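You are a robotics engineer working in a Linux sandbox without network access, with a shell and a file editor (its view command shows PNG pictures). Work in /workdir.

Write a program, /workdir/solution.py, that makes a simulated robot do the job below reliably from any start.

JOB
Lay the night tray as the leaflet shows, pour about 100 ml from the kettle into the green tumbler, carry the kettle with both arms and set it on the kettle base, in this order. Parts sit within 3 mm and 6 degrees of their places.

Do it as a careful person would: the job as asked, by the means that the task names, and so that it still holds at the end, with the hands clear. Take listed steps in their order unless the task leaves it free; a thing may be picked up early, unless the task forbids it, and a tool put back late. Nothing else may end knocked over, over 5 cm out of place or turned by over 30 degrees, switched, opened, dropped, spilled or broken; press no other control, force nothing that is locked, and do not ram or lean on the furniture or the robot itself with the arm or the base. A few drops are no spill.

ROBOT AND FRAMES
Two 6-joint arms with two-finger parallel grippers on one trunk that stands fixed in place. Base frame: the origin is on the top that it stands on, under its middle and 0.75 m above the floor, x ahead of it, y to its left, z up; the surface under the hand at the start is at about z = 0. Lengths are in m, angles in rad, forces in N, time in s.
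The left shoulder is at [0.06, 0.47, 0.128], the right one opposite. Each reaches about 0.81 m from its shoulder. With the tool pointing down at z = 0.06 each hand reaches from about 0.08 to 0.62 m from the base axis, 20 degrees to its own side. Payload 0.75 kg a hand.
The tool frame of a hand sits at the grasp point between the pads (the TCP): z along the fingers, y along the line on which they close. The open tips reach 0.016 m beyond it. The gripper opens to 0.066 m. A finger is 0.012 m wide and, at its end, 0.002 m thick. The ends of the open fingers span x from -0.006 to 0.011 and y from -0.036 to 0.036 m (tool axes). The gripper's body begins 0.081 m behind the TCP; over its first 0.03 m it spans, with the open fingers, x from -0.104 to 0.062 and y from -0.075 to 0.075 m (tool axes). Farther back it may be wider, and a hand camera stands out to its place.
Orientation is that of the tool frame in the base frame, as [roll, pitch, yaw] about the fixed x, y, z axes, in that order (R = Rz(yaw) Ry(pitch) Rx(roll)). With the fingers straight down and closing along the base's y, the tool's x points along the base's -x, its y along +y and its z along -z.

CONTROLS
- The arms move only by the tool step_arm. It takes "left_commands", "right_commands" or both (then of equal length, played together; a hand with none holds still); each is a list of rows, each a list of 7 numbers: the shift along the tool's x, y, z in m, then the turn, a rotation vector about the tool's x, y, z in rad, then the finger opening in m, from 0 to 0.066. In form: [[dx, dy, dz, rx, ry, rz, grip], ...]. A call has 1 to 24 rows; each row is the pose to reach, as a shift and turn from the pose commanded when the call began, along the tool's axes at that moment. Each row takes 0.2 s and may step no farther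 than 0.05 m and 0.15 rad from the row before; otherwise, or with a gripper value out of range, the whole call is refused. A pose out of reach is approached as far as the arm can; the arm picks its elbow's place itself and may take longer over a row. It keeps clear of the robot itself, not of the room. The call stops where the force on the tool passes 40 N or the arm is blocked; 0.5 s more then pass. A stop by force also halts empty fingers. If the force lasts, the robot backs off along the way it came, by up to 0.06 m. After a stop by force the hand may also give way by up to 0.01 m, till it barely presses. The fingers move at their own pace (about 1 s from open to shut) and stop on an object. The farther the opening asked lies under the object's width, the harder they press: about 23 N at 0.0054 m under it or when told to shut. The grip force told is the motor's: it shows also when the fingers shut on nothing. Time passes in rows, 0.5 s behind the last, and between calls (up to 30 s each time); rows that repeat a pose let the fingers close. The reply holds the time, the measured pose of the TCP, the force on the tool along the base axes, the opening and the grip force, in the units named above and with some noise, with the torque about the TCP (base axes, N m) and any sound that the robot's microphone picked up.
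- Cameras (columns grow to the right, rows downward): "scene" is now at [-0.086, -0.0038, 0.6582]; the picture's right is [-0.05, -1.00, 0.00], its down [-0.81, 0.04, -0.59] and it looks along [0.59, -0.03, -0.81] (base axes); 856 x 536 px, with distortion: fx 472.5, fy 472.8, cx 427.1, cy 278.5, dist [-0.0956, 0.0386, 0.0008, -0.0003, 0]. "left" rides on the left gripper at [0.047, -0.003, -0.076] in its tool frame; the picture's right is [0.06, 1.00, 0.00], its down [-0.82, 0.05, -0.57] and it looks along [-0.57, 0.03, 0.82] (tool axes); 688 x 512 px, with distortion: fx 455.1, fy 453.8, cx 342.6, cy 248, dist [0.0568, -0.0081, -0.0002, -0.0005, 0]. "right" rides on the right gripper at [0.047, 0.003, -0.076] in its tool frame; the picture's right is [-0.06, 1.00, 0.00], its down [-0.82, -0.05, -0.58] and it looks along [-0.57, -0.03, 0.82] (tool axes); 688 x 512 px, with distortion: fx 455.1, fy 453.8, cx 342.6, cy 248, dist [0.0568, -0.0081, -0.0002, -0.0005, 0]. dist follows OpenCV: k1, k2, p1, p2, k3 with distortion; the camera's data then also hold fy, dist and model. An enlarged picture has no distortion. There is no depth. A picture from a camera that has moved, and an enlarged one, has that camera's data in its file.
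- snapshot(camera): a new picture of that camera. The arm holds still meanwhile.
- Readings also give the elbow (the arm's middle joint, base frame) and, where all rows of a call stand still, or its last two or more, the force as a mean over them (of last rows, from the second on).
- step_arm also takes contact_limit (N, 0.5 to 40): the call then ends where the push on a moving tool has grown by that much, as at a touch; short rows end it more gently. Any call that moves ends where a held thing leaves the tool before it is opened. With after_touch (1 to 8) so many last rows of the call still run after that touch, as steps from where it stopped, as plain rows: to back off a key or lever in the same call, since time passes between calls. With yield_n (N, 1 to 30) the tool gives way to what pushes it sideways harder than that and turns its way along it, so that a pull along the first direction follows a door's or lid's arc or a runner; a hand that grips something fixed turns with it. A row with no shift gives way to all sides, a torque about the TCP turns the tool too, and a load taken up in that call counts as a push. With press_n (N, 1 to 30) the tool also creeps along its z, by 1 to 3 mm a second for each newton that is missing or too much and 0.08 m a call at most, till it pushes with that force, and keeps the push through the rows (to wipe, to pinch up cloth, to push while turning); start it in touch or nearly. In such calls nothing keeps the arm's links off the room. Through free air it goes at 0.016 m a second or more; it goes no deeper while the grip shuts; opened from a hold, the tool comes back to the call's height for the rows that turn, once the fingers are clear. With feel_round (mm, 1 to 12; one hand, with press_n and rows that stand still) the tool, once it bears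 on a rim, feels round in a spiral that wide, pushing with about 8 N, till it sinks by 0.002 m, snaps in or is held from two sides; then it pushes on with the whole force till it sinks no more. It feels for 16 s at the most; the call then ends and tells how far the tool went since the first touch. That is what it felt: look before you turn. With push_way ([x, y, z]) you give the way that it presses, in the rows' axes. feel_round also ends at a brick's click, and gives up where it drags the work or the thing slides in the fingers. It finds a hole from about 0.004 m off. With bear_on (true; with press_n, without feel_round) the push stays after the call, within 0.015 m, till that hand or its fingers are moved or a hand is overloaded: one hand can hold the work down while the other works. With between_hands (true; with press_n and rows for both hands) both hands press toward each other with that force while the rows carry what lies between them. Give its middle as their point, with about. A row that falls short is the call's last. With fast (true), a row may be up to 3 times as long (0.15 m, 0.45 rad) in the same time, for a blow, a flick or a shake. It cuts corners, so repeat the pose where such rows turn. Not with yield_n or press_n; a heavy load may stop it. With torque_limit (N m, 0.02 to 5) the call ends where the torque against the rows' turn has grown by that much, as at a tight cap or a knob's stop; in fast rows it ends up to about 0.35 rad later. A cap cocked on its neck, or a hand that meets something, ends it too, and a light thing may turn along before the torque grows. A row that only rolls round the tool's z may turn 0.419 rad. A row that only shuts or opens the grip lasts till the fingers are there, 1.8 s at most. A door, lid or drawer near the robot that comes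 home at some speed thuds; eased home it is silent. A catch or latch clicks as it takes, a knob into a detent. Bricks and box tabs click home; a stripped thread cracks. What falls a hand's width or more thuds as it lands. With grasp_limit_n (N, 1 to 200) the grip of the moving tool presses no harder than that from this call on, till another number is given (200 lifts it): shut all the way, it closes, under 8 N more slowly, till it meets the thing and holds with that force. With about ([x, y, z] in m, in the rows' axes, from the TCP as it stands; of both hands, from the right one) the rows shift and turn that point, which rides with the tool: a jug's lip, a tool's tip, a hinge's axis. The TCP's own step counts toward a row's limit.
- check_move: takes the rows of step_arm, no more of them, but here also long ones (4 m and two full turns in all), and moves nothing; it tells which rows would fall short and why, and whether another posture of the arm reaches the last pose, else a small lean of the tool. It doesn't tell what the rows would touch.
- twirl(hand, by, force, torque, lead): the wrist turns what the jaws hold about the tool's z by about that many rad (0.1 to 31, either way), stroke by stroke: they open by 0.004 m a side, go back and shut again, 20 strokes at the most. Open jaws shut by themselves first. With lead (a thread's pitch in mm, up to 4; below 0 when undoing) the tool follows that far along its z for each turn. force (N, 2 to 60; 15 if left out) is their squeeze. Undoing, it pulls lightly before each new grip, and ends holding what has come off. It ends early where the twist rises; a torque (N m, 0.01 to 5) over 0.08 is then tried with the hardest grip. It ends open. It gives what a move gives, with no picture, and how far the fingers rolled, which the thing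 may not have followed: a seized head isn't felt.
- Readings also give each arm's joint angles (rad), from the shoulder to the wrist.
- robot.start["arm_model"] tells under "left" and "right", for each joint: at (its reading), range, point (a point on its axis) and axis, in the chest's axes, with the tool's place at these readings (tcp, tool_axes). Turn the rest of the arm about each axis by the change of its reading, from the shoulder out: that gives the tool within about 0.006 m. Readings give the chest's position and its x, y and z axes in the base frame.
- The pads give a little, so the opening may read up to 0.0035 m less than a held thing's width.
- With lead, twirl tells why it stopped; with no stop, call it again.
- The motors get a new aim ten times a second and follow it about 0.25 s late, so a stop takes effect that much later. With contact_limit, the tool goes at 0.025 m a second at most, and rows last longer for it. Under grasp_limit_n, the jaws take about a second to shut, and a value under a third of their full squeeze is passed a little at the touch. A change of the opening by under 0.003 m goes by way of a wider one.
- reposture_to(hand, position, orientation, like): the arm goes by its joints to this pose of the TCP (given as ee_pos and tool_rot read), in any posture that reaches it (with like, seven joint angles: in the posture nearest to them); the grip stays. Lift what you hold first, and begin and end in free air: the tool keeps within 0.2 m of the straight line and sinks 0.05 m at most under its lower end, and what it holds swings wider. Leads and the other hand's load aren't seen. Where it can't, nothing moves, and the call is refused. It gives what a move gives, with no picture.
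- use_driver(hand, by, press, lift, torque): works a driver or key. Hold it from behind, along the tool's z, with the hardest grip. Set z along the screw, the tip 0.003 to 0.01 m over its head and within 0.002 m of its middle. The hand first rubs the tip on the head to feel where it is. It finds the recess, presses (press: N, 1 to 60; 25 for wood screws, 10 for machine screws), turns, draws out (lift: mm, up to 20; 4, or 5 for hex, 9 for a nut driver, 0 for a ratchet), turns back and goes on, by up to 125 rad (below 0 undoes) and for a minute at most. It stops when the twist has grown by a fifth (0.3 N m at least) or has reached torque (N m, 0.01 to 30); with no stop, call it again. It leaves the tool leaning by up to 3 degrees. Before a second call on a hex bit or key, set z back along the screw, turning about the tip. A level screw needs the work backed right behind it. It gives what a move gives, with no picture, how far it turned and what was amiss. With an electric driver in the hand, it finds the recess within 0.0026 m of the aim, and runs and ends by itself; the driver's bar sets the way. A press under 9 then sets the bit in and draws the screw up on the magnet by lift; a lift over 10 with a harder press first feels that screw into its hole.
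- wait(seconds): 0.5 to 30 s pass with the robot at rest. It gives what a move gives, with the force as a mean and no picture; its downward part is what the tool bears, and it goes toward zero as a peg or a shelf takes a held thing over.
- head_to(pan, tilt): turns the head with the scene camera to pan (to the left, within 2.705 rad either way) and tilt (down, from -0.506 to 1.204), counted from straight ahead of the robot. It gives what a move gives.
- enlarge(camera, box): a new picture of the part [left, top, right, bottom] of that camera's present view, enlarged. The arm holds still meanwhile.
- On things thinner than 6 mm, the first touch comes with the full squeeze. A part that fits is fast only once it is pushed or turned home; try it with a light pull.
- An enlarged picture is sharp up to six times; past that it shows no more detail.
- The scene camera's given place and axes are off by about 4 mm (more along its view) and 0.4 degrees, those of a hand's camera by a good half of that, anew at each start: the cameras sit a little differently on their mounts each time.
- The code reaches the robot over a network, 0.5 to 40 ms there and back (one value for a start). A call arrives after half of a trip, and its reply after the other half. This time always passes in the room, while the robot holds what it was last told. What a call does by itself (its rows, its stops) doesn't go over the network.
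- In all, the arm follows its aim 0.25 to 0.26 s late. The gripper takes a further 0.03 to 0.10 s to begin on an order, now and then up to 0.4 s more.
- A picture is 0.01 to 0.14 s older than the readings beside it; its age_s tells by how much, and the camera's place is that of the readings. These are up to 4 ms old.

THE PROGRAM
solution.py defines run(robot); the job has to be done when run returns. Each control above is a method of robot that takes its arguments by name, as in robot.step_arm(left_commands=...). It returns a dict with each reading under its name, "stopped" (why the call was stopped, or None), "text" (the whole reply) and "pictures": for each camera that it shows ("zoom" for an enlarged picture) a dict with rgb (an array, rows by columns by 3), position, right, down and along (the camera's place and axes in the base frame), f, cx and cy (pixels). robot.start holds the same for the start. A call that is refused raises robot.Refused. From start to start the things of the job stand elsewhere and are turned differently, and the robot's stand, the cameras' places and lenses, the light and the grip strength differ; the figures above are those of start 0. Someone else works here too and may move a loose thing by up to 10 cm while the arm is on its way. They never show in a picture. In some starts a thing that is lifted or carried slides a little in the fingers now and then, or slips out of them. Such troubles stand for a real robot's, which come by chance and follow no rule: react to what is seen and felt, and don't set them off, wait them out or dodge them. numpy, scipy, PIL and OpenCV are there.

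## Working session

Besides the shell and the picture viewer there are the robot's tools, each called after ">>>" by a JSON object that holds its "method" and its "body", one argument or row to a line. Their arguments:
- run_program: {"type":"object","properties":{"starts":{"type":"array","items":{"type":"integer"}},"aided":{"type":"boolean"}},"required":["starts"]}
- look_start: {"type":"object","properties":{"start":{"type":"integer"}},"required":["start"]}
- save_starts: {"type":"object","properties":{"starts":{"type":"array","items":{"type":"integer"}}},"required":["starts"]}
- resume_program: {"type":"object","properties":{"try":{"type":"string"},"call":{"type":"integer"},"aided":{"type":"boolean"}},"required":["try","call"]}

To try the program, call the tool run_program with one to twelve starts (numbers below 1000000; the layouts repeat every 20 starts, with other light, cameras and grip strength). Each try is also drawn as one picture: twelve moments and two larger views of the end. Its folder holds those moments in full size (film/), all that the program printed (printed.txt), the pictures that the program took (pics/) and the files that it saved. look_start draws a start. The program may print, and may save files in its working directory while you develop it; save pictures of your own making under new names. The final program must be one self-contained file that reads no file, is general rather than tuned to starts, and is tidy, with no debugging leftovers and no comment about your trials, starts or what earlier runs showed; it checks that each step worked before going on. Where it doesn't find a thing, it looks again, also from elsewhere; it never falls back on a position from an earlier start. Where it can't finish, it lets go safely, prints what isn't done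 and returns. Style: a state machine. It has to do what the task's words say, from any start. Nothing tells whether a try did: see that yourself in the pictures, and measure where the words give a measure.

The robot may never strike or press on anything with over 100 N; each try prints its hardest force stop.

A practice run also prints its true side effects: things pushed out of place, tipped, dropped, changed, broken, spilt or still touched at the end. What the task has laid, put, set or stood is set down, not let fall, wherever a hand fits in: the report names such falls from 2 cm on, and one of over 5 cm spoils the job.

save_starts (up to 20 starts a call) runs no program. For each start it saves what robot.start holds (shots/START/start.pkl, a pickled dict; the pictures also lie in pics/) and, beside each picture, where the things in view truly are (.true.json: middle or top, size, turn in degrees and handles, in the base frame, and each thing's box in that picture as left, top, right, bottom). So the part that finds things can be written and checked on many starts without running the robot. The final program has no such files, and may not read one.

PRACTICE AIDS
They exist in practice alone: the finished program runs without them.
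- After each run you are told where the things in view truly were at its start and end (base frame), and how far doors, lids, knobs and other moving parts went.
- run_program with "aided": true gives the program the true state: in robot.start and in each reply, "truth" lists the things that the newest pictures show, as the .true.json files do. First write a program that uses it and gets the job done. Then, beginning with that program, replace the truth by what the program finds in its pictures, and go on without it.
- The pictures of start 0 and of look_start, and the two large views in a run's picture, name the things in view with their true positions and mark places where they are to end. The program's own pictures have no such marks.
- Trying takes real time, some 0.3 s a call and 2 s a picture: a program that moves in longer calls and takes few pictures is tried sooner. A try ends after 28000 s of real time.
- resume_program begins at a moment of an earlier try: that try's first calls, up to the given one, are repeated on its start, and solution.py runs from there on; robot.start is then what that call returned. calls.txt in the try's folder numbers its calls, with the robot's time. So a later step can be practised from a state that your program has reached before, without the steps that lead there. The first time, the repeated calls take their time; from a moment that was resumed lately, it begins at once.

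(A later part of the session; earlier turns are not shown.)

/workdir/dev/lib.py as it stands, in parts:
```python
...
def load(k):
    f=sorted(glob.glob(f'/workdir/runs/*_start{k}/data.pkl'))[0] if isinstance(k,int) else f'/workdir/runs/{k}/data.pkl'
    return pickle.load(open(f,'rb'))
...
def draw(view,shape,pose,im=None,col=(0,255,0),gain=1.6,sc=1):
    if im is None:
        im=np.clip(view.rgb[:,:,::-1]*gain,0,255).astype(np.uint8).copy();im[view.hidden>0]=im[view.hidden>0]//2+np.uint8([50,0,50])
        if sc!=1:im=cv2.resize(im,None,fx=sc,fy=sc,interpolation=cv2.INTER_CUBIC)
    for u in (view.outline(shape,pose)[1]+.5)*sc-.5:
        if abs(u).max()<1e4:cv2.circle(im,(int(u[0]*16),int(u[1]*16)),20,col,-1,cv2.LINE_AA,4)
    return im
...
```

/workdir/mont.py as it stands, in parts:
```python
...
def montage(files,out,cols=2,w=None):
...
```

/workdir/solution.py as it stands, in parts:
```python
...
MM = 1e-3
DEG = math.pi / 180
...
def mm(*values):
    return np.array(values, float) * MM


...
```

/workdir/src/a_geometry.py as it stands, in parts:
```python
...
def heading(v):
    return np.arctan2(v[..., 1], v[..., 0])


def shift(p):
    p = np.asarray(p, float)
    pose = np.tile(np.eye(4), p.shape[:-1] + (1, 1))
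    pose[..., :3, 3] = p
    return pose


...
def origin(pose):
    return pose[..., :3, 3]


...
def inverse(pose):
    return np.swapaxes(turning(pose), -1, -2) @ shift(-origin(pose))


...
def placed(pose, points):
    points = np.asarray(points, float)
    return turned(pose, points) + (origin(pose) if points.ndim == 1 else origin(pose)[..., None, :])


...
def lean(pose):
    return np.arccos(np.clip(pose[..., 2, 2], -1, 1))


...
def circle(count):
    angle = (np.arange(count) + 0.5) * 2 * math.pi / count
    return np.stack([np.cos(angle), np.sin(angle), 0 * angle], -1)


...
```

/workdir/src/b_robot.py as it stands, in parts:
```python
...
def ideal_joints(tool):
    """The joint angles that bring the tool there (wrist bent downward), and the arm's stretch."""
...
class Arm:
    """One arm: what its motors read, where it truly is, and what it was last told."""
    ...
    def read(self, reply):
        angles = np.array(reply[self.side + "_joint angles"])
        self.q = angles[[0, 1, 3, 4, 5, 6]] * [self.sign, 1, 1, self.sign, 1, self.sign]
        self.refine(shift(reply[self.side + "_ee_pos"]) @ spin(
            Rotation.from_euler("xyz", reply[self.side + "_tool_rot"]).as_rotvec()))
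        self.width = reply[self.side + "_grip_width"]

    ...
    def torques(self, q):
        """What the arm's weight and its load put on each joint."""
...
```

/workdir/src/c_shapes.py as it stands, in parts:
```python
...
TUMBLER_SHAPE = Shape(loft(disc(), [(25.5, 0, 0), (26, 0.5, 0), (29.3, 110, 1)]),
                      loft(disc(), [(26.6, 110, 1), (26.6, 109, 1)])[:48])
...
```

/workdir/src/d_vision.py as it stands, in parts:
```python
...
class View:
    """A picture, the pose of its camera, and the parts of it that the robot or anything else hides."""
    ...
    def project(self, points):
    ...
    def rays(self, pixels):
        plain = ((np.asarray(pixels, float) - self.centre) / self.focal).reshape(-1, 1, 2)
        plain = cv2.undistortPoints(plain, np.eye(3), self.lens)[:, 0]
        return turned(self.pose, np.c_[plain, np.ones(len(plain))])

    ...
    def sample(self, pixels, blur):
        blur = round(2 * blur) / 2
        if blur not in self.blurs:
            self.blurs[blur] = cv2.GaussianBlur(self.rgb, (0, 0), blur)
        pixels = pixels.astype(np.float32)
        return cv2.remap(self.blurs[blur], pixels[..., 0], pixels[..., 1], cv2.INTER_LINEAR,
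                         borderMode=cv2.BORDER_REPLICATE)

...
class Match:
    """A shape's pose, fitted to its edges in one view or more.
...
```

View /workdir/v/a.png

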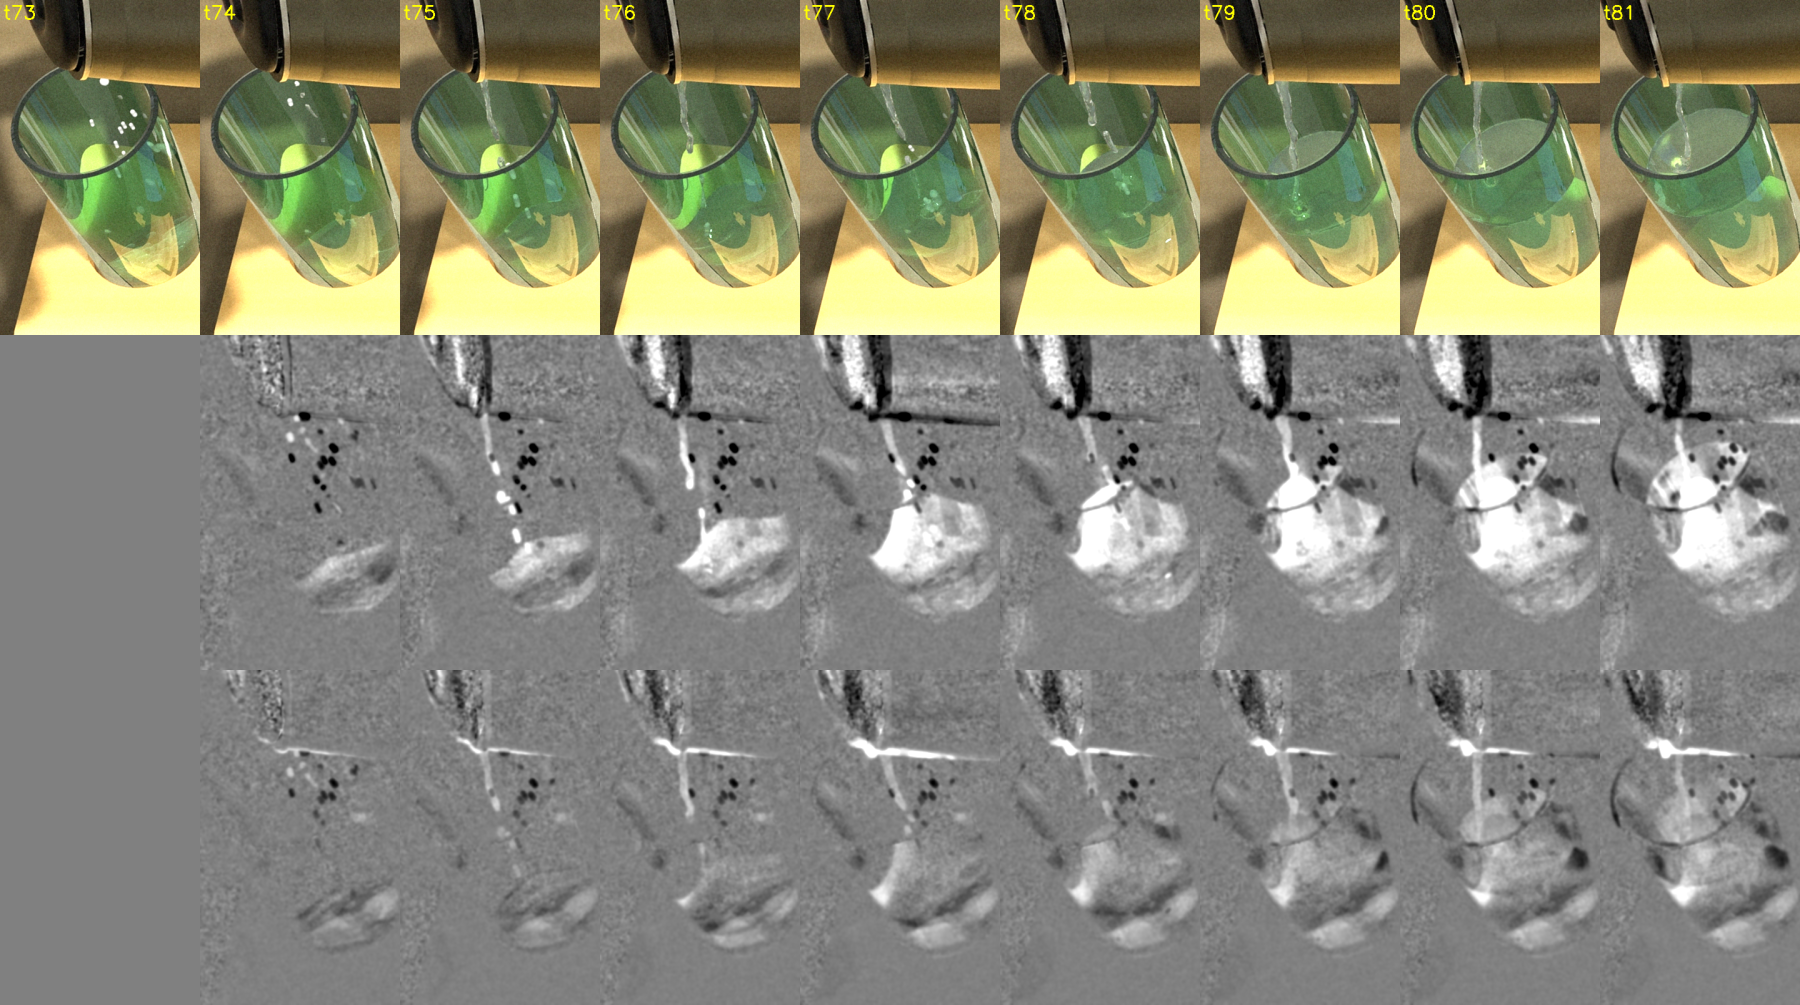

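```bash
cd /workdir; cat > dev/u10.py <<'E'
from lib import *
import matplotlib;matplotlib.use('Agg');import matplotlib.pyplot as plt
D0=load('009_start9');print([(i,s['tag']) for i,s in enumerate(D0['shots'])][-30:])
D=load('010_start9')
S=[s for s in D['shots'] if s['cam']=='scene' and s['pic']['f']>1500]
V=[View(s['pic']) for s in S]
T=[o for o in S[0]['truth'] if 'tumbler' in o['name']][0];print(T)
g=shift([T['centre'][0],T['centre'][1],.005])
best=None
for dx in (-6,0,6):
  for dy in (-6,0,6):
    m=Match(TUMBLER_SHAPE,shift(mm(dx,dy,0))@g,[V[0]],([.006,.006,.002],.01),(.004,.003,.002,.001),.016)
    if not best or m.quality>best.quality:best=m
print(best.quality,origin(best.pose));P=best.pose
cv2.imwrite('v/b.png',draw(V[0],TUMBLER_SHAPE,P))
hs=np.arange(0,111,1.)*MM
def prof(v,ref):
    away=heading(origin(P)-origin(v.pose));ang=away+np.linspace(-1,1,25)*55*DEG
    r=np.interp(hs,[0,.11],[.0232,.0266])
    pts=placed(P,(r[:,None,None]*np.stack([np.cos(ang),np.sin(ang),0*ang],-1)+hs[:,None,None]*Z).reshape(-1,3)).reshape(len(hs),-1,3)
    px=v.project(pts);f=lambda w:np.log(w.sample(px,2)+4)
    d=f(v)-f(ref);return np.median(d[...,2]-d[...,1],1)
plt.figure(figsize=(12,6))
for s,v in zip(S[1:],V[1:]):plt.plot(hs*1e3,prof(v,V[0]),label=s['tag'])
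plt.legend();plt.grid();plt.savefig('v/a.png')
E
python dev/u10.py
```

```text
Traceback (most recent call last):
  File "/workdir/dev/u10.py", line 2, in <module>
    import matplotlib;matplotlib.use('Agg');import matplotlib.pyplot as plt
    ^^^^^^^^^^^^^^^^^
ModuleNotFoundError: No module named 'matplotlib'
```

View /workdir/v/a.png

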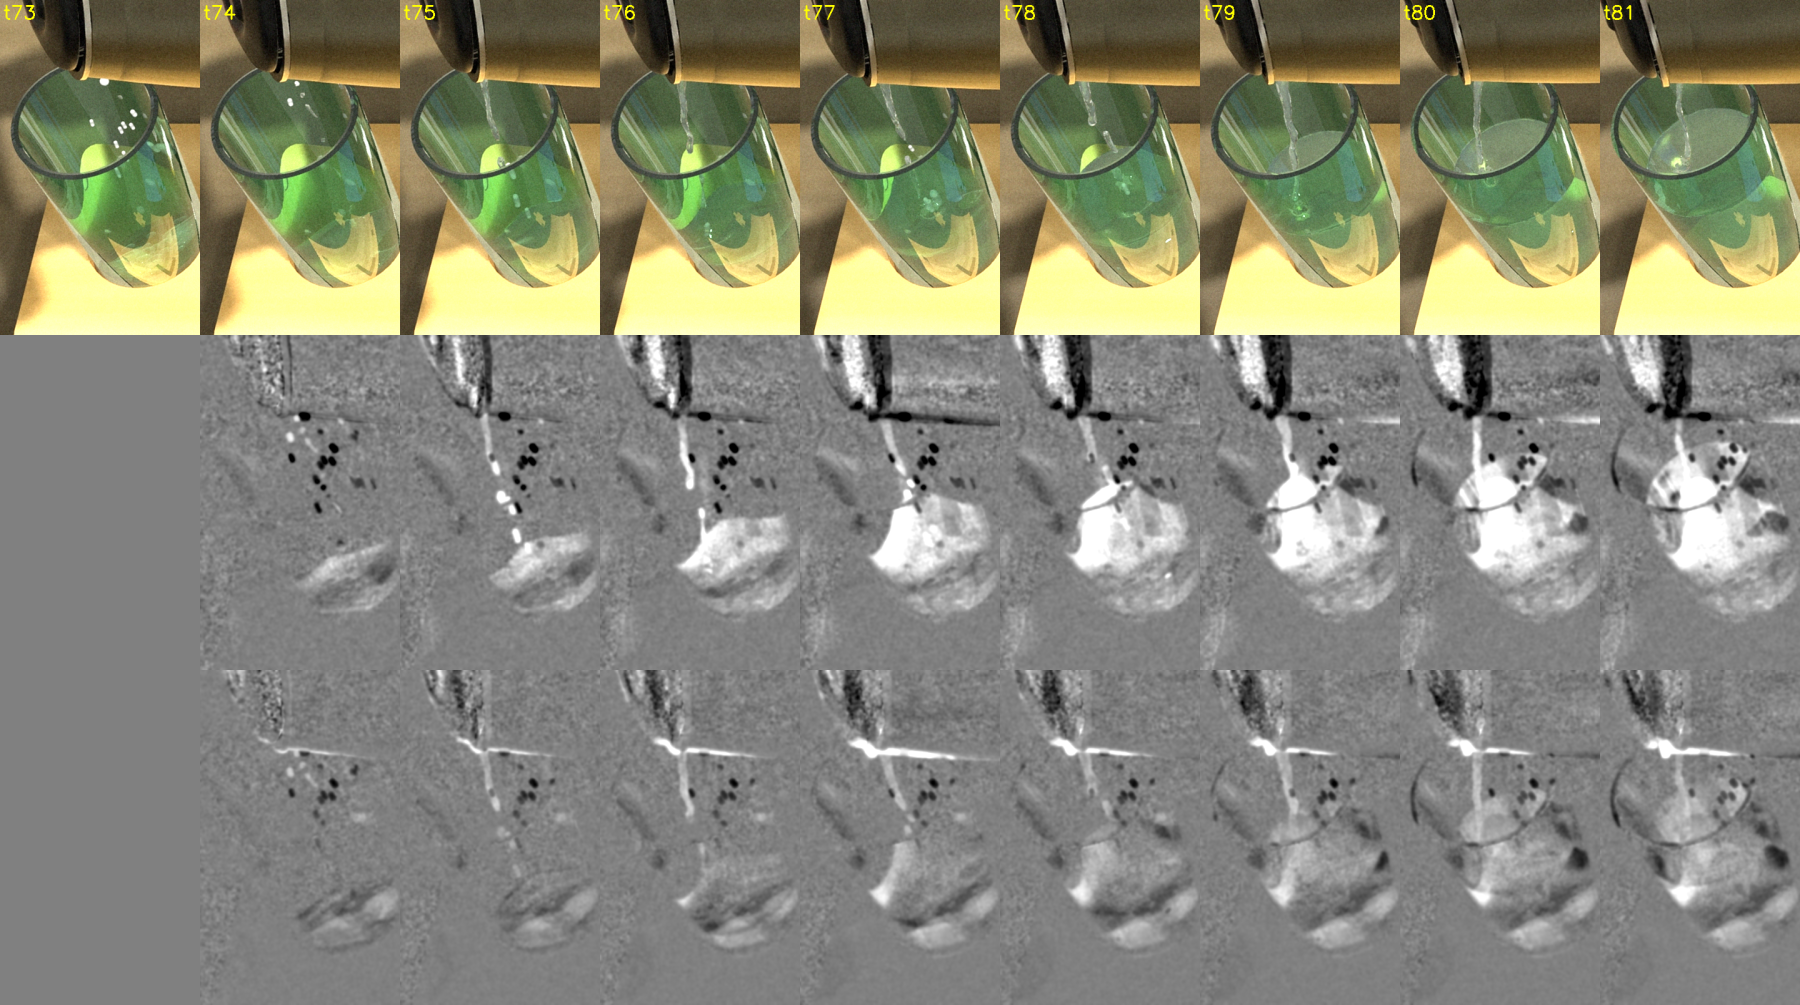

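```bash
cd /workdir; python - <<'E'
s=open('dev/u10.py').read()
s=s.replace("import matplotlib;matplotlib.use('Agg');import matplotlib.pyplot as plt\n","")
s=s[:s.index("plt.figure")]+'''
print('   ',' '.join('%3d'%h for h in hs[::3]*1e3))
for s,v in zip(S[1:],V[1:]):print(s['tag'],' '.join('%3d'%x for x in prof(v,V[0])[::3]*100))
'''
open('dev/u10.py','w').write(s)
E
python dev/u10.py
```

```text
[(17, 't26'), (18, 't28'), (19, 't30'), (20, 't32'), (21, 't34'), (22, 't36'), (23, 't38'), (24, 't40'), (25, 't42'), (26, 't44'), (27, 't46'), (28, 't48'), (29, 't50'), (30, 't52'), (31, 't54'), (32, 't56'), (33, 't58'), (34, 't60'), (35, 't62'), (36, 't64'), (37, 't66'), (38, 't68'), (39, 't70'), (40, 't72'), (41, 'w'), (42, 'w'), (43, 'w'), (44, 'w'), (45, 'w'), (46, 'w')]
{'name': 'green tumbler', 'centre': [0.26, 0.234, 0.06], 'size': [0.059, 0.058, 0.11], 'yaw': -174.0, 'tilt': 0, 'foot_top_z': [0.005, 0.115]}
0.6392688245149727 [0.2612 0.2291 0.0026]
      0   3   6   9  12  15  18  21  24  27  30  33  36  39  42  45  48  51  54  57  60  63  66  69  72  75  78  81  84  87  90  93  96  99 102 105 108
t74   0   0   0   0   0   0   0   0   0   0   0   0   0   0   0   0   0   0   0   0   0   0   0   0   0   0   0   0   0   0   0   0   0   0  -1   0   1
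t75  10   6   0   0   0   0   0   0   0   0   0   0   0   0   0   0   0   0   0   0   0   0   0   0   0   0   0   0   0   0   0   0   0  -1  -2   0   0
t76  12  12  13  16  19  23  17   2   0   0   0   0   0   0   0  -1   0   0   0   0   0   0   0   0   0   0   0   0   0   0   0   0   0  -2  -1   0   1
t77  14  14  17  19  22  18  17  19  18  22  19   6   1   0   0   0   0   0   0   0   0   0   0   0   0   0   0   0   0   0   0  -1   0  -3   0   0   1
t78  16  14  14  15  17  18  18  21  19  18  17  16   7   8   8   4   3   0   0   0   0   0   0   0   0   0   0   0   0   0   0   0   0   0  -1   0   1
t79  15  16  19  18  19  22  20  21  19  17  19  15   9   7   9  15  13  12   8  13   3   0   0   0   0   0   0   0   0   0   0   0   0   0  -1   0   0
t80  13  13  18  18  20  18  23  23  21  21  19  16   8   9  11  11  12   9   4  10  14  13  14   9   0   0   1   0   0   0   0   0   0  -1   0   0   0
t81  14  13  16  19  19  24  24  26  22  24  20  18   8   9   7   8   9   6   3   4  11  12  14  15   7  10   5   1   0   0   0   0  -2  -2  -1   0   0
t82  13  12  17  20  20  21  21  28  23  27  24  18   9   8   6  10  12   6   6  13  13  11  15  16  14  11  14  16   7   0   0   0   0  -3   0   0   0
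t83  14  13  18  19  21  25  24  22  22  23  24  25  12  10   7  10  13   7   7  13  14  10   9   9   8  11  16  15  13   8   4   0  -3  -1  -1   0   0
t84  13  14  19  19  22  27  31  26  24  25  25  23  12  12   7  12  13   8   9  14  13  10  15  17  14  13  15  15  13  10  13   6  -2  -6  -2   0   0
t85  13  12  18  19  23  27  32  34  30  28  26  24  14   9  12  12  13   6   7  15  13  13  14  16  11  10  14  15  12  10   7   7   8  -5  -1   0   0
t86  14  13  18  19  22  28  32  35  32  32  30  26  13   5  16  19  17  12   8  11  12  10  11  14  14  12  14  14  11   9   8   6   6   3   0  -2  -1
```

```bash
cd /workdir; cat >> dev/u10.py <<'E'
R=View(D0['shots'][36]['pic']);ims=[]
W=[View(s['pic']) for s in D0['shots'][39:47]]
v0=V[0];h,w=v0.hidden.shape;px=np.dstack(np.meshgrid(range(w),range(h))).astype(float)
pts=origin(v0.pose)+.7*v0.rays(px.reshape(-1,2));f=lambda v:np.log(v.sample(v.project(pts).reshape(h,w,2),2 if v.focal[0]>2000 else 1.5)+4)
ref=f(R)
for v,tag in list(zip([W[0],W[1],W[-1]],['70','72','w']))+list(zip(V,[s['tag'] for s in S]))[:7]:
    d=f(v)-ref;im=np.repeat(np.clip(128+500*(d[...,2:]-d[...,1:2]),0,255).astype(np.uint8),3,2)
    for z,c in ((0,(0,0,255)),(.008,(0,255,0)),(.06,(255,100,0)),(.11,(0,255,255))):
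        for u in v0.project(placed(P,circle(40)*np.interp(z,[0,.11],[.0232,.0266])+z*Z)):cv2.circle(im,tuple(u.astype(int)),1,c,-1)
    im=im[60:500,270:620].copy();cv2.putText(im,tag,(5,30),0,1,(0,255,255),2);ims.append(im)
montage(ims,'v/a.png',5,330)
E
python dev/u10.py >/dev/null
```

```text
(no output)
```

View /workdir/v/a.png

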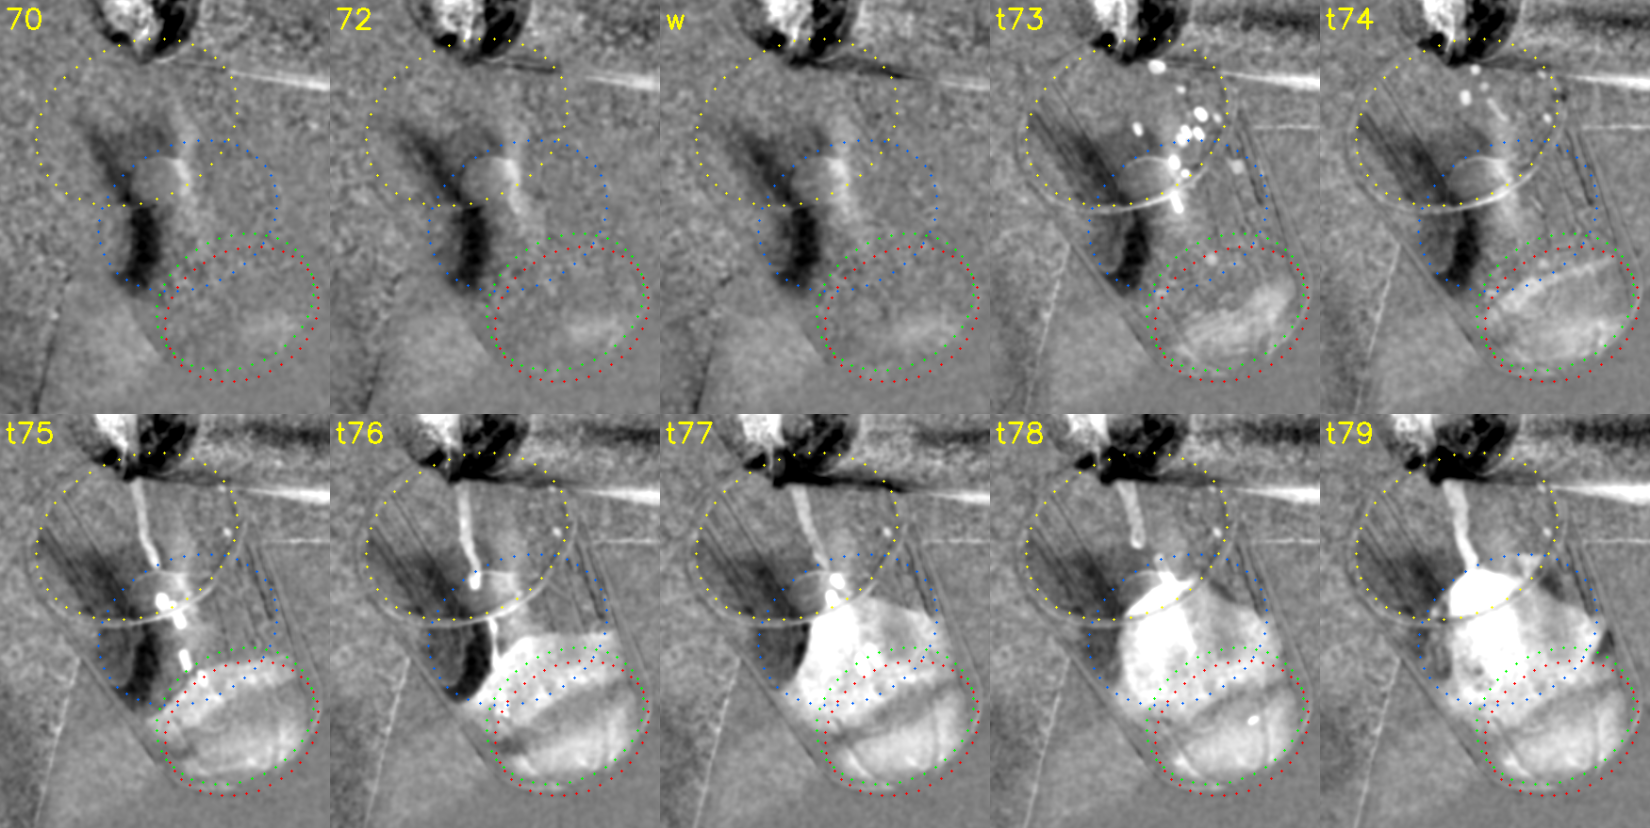

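```bash
cd /workdir; cat runs/009_start9/printed.txt | grep -v "^      " | tail -48 | cut -c1-150; cat runs/010_start9/printed.txt | grep -v "^      " | cut -c1-170 | tail -24
```

```text
tilt t92.7 tilt 28.0 felt 28.0 miss [-0. -0.  1. -0. -0.  1.] off [ 3.  7.  3.  3. -4. 11.] 
tilt t93.4 tilt 30.0 felt 30.1 miss [-0. -0. -0.  0. -0. -0.] off [ 3.  7.  2.  3. -4. 11.] 
tilt t94.3 tilt 32.0 felt 32.1 miss [-0. -0. -1. -0. -0. -1.] off [ 2.  7.  2.  3. -4. 10.] 
tilt t95.0 tilt 34.0 felt 34.8 miss [ 0.  0. -2. -0.  1. -3.] off [ 2.  7.  1.  3. -4.  8.] 
tilt t95.8 tilt 36.0 felt 36.7 miss [ 0.  0. -0. -0.  1. -2.] off [ 2.  7.  0.  2. -3.  7.] 
tilt t96.5 tilt 38.0 felt 38.8 miss [ 0. -0.  0.  0.  0. -1.] off [ 3.  7.  1.  3. -3.  7.] 
tilt t97.2 tilt 40.0 felt 40.4 miss [-0. -0. -0.  0.  0. -1.] off [ 3.  7.  1.  3. -3.  6.] 
tilt t98.0 tilt 42.0 felt 42.4 miss [ 0.  0.  0.  0.  0. -0.] off [ 3.  7.  1.  3. -3.  6.] 
tilt t98.8 tilt 44.0 felt 44.1 miss [-0.  0.  0. -0. -0.  0.] off [ 3.  7.  1.  3. -3.  6.] 
tilt t99.5 tilt 46.0 felt 45.9 miss [ 0. -0.  0.  0. -0.  0.] off [ 3.  7.  1.  3. -3.  6.] 
tilt t100.2 tilt 48.0 felt 47.7 miss [-0. -1.  2.  0. -1.  2.] off [ 3.  7.  2.  3. -4.  8.] 
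tilt t101.1 tilt 50.0 felt 49.7 miss [-0. -1.  0. -0. -1.  1.] off [ 3.  6.  2.  3. -4.  8.] 
tilt t101.9 tilt 52.0 felt 51.4 miss [-1. -1. -0. -1. -1.  1.] off [ 2.  6.  2.  2. -5.  9.] 
tilt t102.7 tilt 54.0 felt 53.3 miss [-0. -1.  1. -0. -1.  2.] off [ 2.  5.  3.  2. -5. 10.] 
tilt t103.5 tilt 56.0 felt 55.1 miss [ 0.  0. -1. -0.  0.  1.] off [ 2.  5.  2.  2. -5. 10.] 
tilt t104.2 tilt 58.0 felt 57.6 miss [-0. -0. -3. -0. -0. -2.] off [ 2.  5.  0.  2. -5.  9.] 
tilt t105.1 tilt 60.0 felt 59.3 miss [ 0. -1. -1.  1. -1.  0.] off [ 2.  5. -0.  2. -5.  9.] 
tilt t105.8 tilt 62.0 felt 61.7 miss [-0. -0. -0. -0. -0.  0.] off [ 2.  5. -0.  2. -5.  9.] 
tilt t106.7 tilt 64.0 felt 63.2 miss [ 0. -1. -0.  0. -1.  1.] off [ 2.  4. -0.  2. -6. 10.] 
tilt t107.4 tilt 66.0 felt 65.4 miss [-0. -1. -0.  0. -0.  1.] off [ 2.  4. -1.  2. -6. 10.] 
tilt t108.2 tilt 68.0 felt 67.3 miss [-1. -1. -1. -1. -0.  0.] off [ 1.  4. -1.  2. -6. 10.] 
tilt t108.9 tilt 70.0 felt 69.5 miss [-0. -1. -0.  0. -1.  1.] off [ 1.  3. -1.  2. -6. 11.] 
tilt t109.7 tilt 72.0 felt 71.5 miss [ 1. -0. -1.  1.  0.  0.] off [ 1.  3. -2.  3. -6. 11.] 
[{'name': 'green tumbler', 'centre': [0.26, 0.234, 0.06], 'size': [0.059, 0.058, 0.11], 'yaw': -174.0, 'tilt': 0, 'foot_top_z': [0.005, 0.115]}] 
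[{'name': 'green tumbler', 'centre': [0.26, 0.234, 0.06], 'size': [0.059, 0.058, 0.11], 'yaw': -174.0, 'tilt': 0, 'foot_top_z': [0.005, 0.115]}] 
[{'name': 'green tumbler', 'centre': [0.26, 0.234, 0.06], 'size': [0.059, 0.058, 0.11], 'yaw': -174.0, 'tilt': 0, 'foot_top_z': [0.005, 0.115]}] 
[{'name': 'green tumbler', 'centre': [0.26, 0.234, 0.06], 'size': [0.059, 0.058, 0.11], 'yaw': -174.0, 'tilt': 0, 'foot_top_z': [0.005, 0.115]}] 
[{'name': 'green tumbler', 'centre': [0.26, 0.234, 0.06], 'size': [0.059, 0.058, 0.11], 'yaw': -174.0, 'tilt': 0, 'foot_top_z': [0.005, 0.115]}] 
[{'name': 'green tumbler', 'centre': [0.26, 0.234, 0.06], 'size': [0.059, 0.058, 0.11], 'yaw': -174.0, 'tilt': 0, 'foot_top_z': [0.005, 0.115]}] 
Traceback (most recent call last):
  File "solution.py", line 610, in run
    kettle(robot,rig,g)
    ~~~~~~^^^^^^^^^^^^^
  File "solution.py", line 638, in kettle
    for t in (th-10,30,20):step(p.pose(np.array(t*DEG)),t*DEG,'back')
  File "solution.py", line 623, in step
    c.move(T,t,share,**kw);F=c.felt();g.note(tag,want=T,felt=F)
    ~~~~~~^^^^^^^^^^^^^^^^
  File "solution.py", line 522, in move
    self.rig.play(dict(zip(self.rig.arms, zip(*postures))))
    ~~~~~~~~~~~~~^^^^^^^^^^^^^^^^^^^^^^^^^^^^^^^^^^^^^^^^^^
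  File "solution.py", line 373, in play
    raise Trouble(self.reply["stopped"])
<run_path>.Trouble: stopped in row 5 (right hand): the arm was blocked; the commanded pose is now the measured one
tilt t139.7 tilt 81.0 felt 80.2 miss [ 0. -0. -1.  0.  0.  0.] off [ 1.  3. -4.  2. -7. 13.] [0.2, 0.04] 
tilt t142.1 tilt 82.0 felt 81.4 miss [ 1.  0. -0.  0.  1.  0.] off [ 2.  3. -5.  3. -7. 14.] [0.19, 0.02] 
tilt t144.5 tilt 83.0 felt 82.0 miss [ 0. -1. -1. -1. -0.  1.] off [ 2.  3. -5.  2. -7. 14.] [0.17, 0.0] 
tilt t146.8 tilt 84.0 felt 83.0 miss [ 0.  0. -1. -1.  0.  1.] off [ 2.  3. -6.  2. -7. 14.] [0.16, -0.01] 
tilt t149.0 tilt 85.0 felt 84.1 miss [ 0. -0. -0. -0.  0.  1.] off [ 2.  3. -6.  2. -7. 15.] [0.14, -0.03] 
tilt t151.3 tilt 86.0 felt 85.2 miss [-0.  0. -1. -1.  1.  1.] off [ 2.  3. -6.  1. -6. 15.] [0.13, -0.05] 
back t153.7 tilt 85.0 felt 83.4 miss [-2. -3.  6. -3. -2.  9.] off [ 1.  1. -2. -1. -7. 20.] [0.14, -0.03] 
back t155.0 tilt 82.0 felt 75.0 miss [ -4.  -5.   9. -10.  -3.  20.] off [-1. -2.  3. -7. -9. 32.] [0.2, 0.0] 
Traceback (most recent call last):
  File "solution.py", line 602, in run
    for th in np.arange(85,60,-3.):step(p.pose(np.array(th*DEG)),th*DEG,'back',step=.004)
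  File "solution.py", line 596, in step
    c.move(T,t,share,**kw);F=c.felt();g.note(tag,want=T,felt=F)
    ~~~~~~^^^^^^^^^^^^^^^^
  File "solution.py", line 522, in move
    self.rig.play(dict(zip(self.rig.arms, zip(*postures))))
    ~~~~~~~~~~~~~^^^^^^^^^^^^^^^^^^^^^^^^^^^^^^^^^^^^^^^^^^
  File "solution.py", line 373, in play
    raise Trouble(self.reply["stopped"])
<run_path>.Trouble: stopped in row 1 (right hand): the arm was blocked; the commanded pose is now the measured one
```

```bash
cd /workdir; tail -4 runs/009_start9/calls.txt | cut -c1-700; tail -3 runs/010_start9/calls.txt | cut -c1-700; cat > dev/u11.py <<'E'
from lib import *
for run in ('009_start9','010_start9'):
    D=load(run);a=Arm('right')
    L=[l for l in D['log'] if 'want' in l]
    if run[2]=='9':print(L[0].keys(),L[0]['arms']['right'].keys())
    for l in (L[:14]+L[14::5] if run[2]=='9' else L[::3]+L[-3:]):
        a.read(l['r']);d=l['arms']['right'];qc=ideal_joints(inverse(a.shoulder)@d['told'])[0];a.load=d.get('load',np.array([0,0,-5.]))
        print(l['tag'],'%.0f'%(lean(l['want'])/DEG),'q',a.q.round(2),'lag',((qc-a.q)*1e3).round(0),'tq',a.torques(a.q)[:3].round(1),'d',((origin(d['told'])-origin(a.reading))*1e3).round(0),'F',l['r']['right_contact_force'],l['r']['left_contact_force'])
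E
python dev/u11.py
```

```text
132 117.3 s enlarge
133 118.9 s wait
134 118.9 s enlarge
135 120.4 s step_arm
177 153.7 s step_arm
178 155.0 s step_arm
179 155.7 s step_arm
dict_keys(['tag', 'r', 'arms', 'want', 'felt']) dict_keys(['q', 'aim', 'told', 'way', 'trim', 'load', 'tq'])
lift 0 q [ 0.95  1.03  0.71  0.72  0.34 -0.77] lag [ 10. -38. -32. -11.   4.   6.] tq [-1.2 13.9  6.2] d [-4.  7. 44.] F [0.1, -2.6, -3.3] [-4.8, 6.1, -10.9]
lift 0 q [ 0.95  1.03  0.71  0.7   0.34 -0.76] lag [ 17. -41. -37.  -6.  10.   4.] tq [-2.5 14.   6.6] d [-10.  10.  47.] F [1.4, -7.4, -5.2] [-6.5, 8.8, -6.6]
lift 0 q [ 0.95  1.02  0.7   0.69  0.34 -0.74] lag [ 21. -46. -42. -27.  18.  19.] tq [-3.1 14.   6.8] d [-13.  11.  51.] F [0.7, -7.6, -3.1] [-9.8, 12.3, -12.9]
lift 0 q [ 0.95  1.03  0.67  0.62  0.38 -0.67] lag [ 17. -56. -22.   4.   1. -10.] tq [-3.1 14.   6.7] d [-10.   8.  53.] F [-2.2, -7.2, -3.5] [-7.7, 10.7, -11.0]
carry 0 q [ 0.95  1.02  0.65  0.58  0.4  -0.62] lag [ 16. -58. -19.  -2.   1.  -5.] tq [-3.1 13.9  6.7] d [-10.   7.  53.] F [-0.2, -4.8, -2.5] [-9.8, 11.4, -13.2]
carry 3 q [ 0.93  0.83  0.89  0.86  0.41 -0.95] lag [ 12. -57.  -4.  20.   9. -35.] tq [-3.1 12.8  6.5] d [-11.   3.  44.] F [7.2, 4.0, -1.4] [-1.2, 5.8, -11.5]
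carry 7 q [ 0.9   0.7   1.05  1.06  0.48 -1.21] lag [ 14. -58.  -3.   8.   5. -17.] tq [-3.  11.9  6.3] d [-12.   2.  42.] F [7.1, 2.7, -3.7] [5.8, -1.7, -4.9]
carry 10 q [ 0.88  0.6   1.18  1.19  0.56 -1.4 ] lag [ 10. -59.   2.  18.  12. -19.] tq [-2.8 11.2  6.1] d [-12.  -1.  40.] F [6.3, 4.9, -2.4] [8.3, -4.4, -1.8]
carry 13 q [ 0.85  0.52  1.31  1.31  0.65 -1.59] lag [ 10. -59.   4.  20.  13. -15.] tq [-2.5 10.7  5.9] d [-12.  -1.  38.] F [6.9, 5.0, -1.8] [5.0, -4.6, -1.6]
carry 17 q [ 0.83  0.48  1.44  1.42  0.75 -1.78] lag [  7. -60.   6.  17.  10.  -4.] tq [-2.3 10.4  5.6] d [-10.  -2.  36.] F [8.1, 6.6, -3.7] [4.6, -5.8, -2.7]
carry 20 q [ 0.81  0.45  1.56  1.51  0.86 -1.94] lag [  4. -54.  -1.   4.  11.   2.] tq [-2.  10.1  5.3] d [-6. -1. 32.] F [7.2, 7.7, -3.0] [3.4, -7.9, -3.7]
tilt 22 q [ 0.8   0.45  1.55  1.51  0.86 -1.95] lag [  4. -52. -12.  11.  10.  -4.] tq [-1.8 10.2  5.4] d [-5.  0. 37.] F [4.3, 2.8, -5.0] [2.8, -7.8, -3.3]
tilt 24 q [ 0.8   0.45  1.55  1.52  0.87 -1.96] lag [  5. -53. -13.  10.   6.  -7.] tq [-1.6 10.4  5.4] d [-4.  0. 37.] F [3.1, 3.0, -4.1] [2.1, -7.5, -3.0]
tilt 26 q [ 0.8   0.45  1.55  1.54  0.87 -1.98] lag [  2. -51. -22.   4.  15.  -2.] tq [-1.4 10.5  5.5] d [-4.  0. 39.] F [2.5, 2.7, -4.8] [3.6, -8.6, -5.4]
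tilt 28 q [ 0.81  0.45  1.54  1.54  0.87 -1.98] lag [  4. -53. -18.   8.  14.  -8.] tq [-1.2 10.6  5.6] d [-6.  0. 39.] F [1.6, 2.6, -4.7] [2.3, -8.4, -3.5]
tilt 38 q [ 0.81  0.45  1.51  1.59  0.91 -2.04] lag [  1. -13. -15.  17.  12. -24.] tq [-0.5 11.6  6.2] d [-1.  1. 16.] F [-3.5, 0.3, -2.1] [1.6, -10.0, -3.2]
tilt 48 q [ 0.84  0.47  1.44  1.55  0.9  -2.02] lag [ -4. -61. -20.  -3.   3.  -4.] tq [-0.1 13.   7. ] d [-2. -5. 43.] F [1.8, 7.4, -6.8] [2.9, -11.0, -4.3]
tilt 58 q [ 0.9   0.45  1.25  1.16  0.85 -1.66] lag [ -6. -25. -15.   7.  -2.  -6.] tq [-0.  14.5  8.2] d [ 2. -3. 23.] F [-4.4, -1.2, -7.8] [3.4, -8.9, -0.9]
tilt 68 q [ 0.97  0.52  0.96  0.76  0.94 -1.29] lag [ -6. -30. -21.   6.  -1.  -3.] tq [-0.3 16.4  9.2] d [ 1. -4. 29.] F [-6.3, -4.3, -11.7] [3.5, -8.2, 1.3]
tilt 73 q [ 1.01  0.59  0.77  0.62  1.03 -1.15] lag [ -8. -34. -14.  31.  -7. -16.] tq [-0.6 17.4  9.6] d [-1. -4. 31.] F [-7.5, -8.8, -14.3] [2.3, -4.8, 2.1]
tilt 76 q [ 1.01  0.61  0.75  0.69  1.03 -1.19] lag [ -5. -28. -29.  26.  -0. -18.] tq [-0.8 17.9  9.8] d [-2. -4. 33.] F [-3.9, -1.0, -10.7] [3.7, -8.8, 2.3]
tilt 79 q [ 1.01  0.65  0.68  0.74  1.04 -1.21] lag [ -3. -31. -28.  29.  -2. -20.] tq [-1.  18.4  9.9] d [-4. -4. 35.] F [-7.2, -7.0, -14.1] [2.0, -5.7, 3.1]
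tilt 82 q [ 1.01  0.69  0.62  0.79  1.05 -1.23] lag [ -0. -30. -31.  27.  -5. -16.] tq [-1.3 18.8 10. ] d [-6. -4. 36.] F [-7.1, -9.0, -14.6] [2.4, -5.2, 4.1]
tilt 85 q [ 1.01  0.74  0.54  0.83  1.07 -1.24] lag [  2. -32. -33.  32.  -3. -16.] tq [-1.5 19.3 10. ] d [-9. -4. 39.] F [-4.2, -3.5, -13.4] [2.4, -5.5, 5.7]
back 82 q [ 1.    0.73  0.59  0.79  1.06 -1.24] lag [  16. -130.   -7.    9.   -9.   15.] tq [-1.3 19.2 10. ] d [-24. -18.  89.] F [19.7, 19.4, 2.1] [-4.1, 12.4, -8.0]
tilt 86 q [ 1.01  0.76  0.5   0.84  1.08 -1.24] lag [  4. -32. -33.  34.  -4. -10.] tq [-1.6 19.5 10. ] d [-10.  -4.  39.] F [-6.8, -9.9, -15.8] [1.2, -2.9, 5.2]
back 85 q [ 1.01  0.76  0.52  0.84  1.07 -1.25] lag [   7. -105.   -7.   16.  -13.    2.] tq [-1.5 19.5 10. ] d [-17. -16.  75.] F [12.2, 12.7, -4.6] [-3.3, 6.3, -2.5]
back 82 q [ 1.    0.73  0.59  0.79  1.06 -1.24] lag [  16. -130.   -7.    9.   -9.   15.] tq [-1.3 19.2 10. ] d [-24. -18.  89.] F [19.7, 19.4, 2.1] [-4.1, 12.4, -8.0]
```

```bash
cd /workdir; cat >> dev/u10.py <<'E'
R=View(D0['shots'][27]['pic']);ref=f(R);ims=[]
for ch in range(3):
  for v,tag in [(View(D0['shots'][33]['pic']),'58'),(W[1],'72'),(V[1],'74'),(V[3],'76'),(V[5],'78'),(V[6],'79')]:
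    d=f(v)-ref;x=[d[...,1]*.4,d[...,2]-d[...,1],d[...,2]-d[...,1]+.6*(d[...,0]-d[...,1])][ch]
    im=np.repeat(np.clip(128+500*x[...,None],0,255).astype(np.uint8),3,2)
    im=im[60:500,230:620].copy();cv2.putText(im,tag,(5,30),0,1,(0,255,255),2);ims.append(im)
montage(ims,'v/a.png',6,280)
for l in D0['log']:
    if l['tag'] in('lift','carry') and 'truth' in l['r']:print([(o['centre'],o['yaw'],o['tilt']) for o in l['r']['truth'] if o['name']=='kettle'])
E
python dev/u10.py | tail -12;  grep "^      " runs/009_start9/printed.txt | cut -c1-40 | head -30 | tr '\n' ' '
```

```text
t86  14  13  18  19  22  28  32  35  32  32  30  26  13   5  16  19  17  12   8  11  12  10  11  14  14  12  14  14  11   9   8   6   6   3   0  -2  -1
[([0.481, 0.259, 0.112], -93.0, 0)]
[([0.482, 0.258, 0.112], -93.0, 0)]
[([0.482, 0.259, 0.116], -93.0, 1)]
[([0.482, 0.259, 0.124], -93.0, 1)]
[([0.481, 0.259, 0.136], -93.0, 1)]
[([0.455, 0.237, 0.169], -88.0, 1)]
[([0.428, 0.212, 0.193], -82.0, 5)]
[([0.4, 0.19, 0.205], -77.0, 8)]
[([0.373, 0.166, 0.202], -72.0, 11)]
[([0.344, 0.143, 0.185], -67.0, 15)]
[([0.317, 0.117, 0.16], -62.0, 21)]
       [(23, -62.0)] [{'name': 'green tu        [(25, -62.0)]         [(27, -63.0)]         [(29, -63.0)]         [(31, -63.0)]         [(33, -63.0)]         [(36, -63.0)]         [(38, -63.0)]         [(40, -63.0)]         [(42, -63.0)]         [(44, -63.0)]         [(46, -64.0)]         [(48, -63.0)]         [(49, -64.0)]         [(51, -63.0)]         [(53, -63.0)]         [(55, -63.0)]         [(57, -63.0)]         [(59, -64.0)]         [(61, -64.0)]         [(63, -65.0)]         [(65, -64.0)]         [(67, -65.0)]         [(69, -65.0)]         [(71, -65.0)]         [(73, -66.0)]                             ~~~~^^^^^^^^^ 
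```

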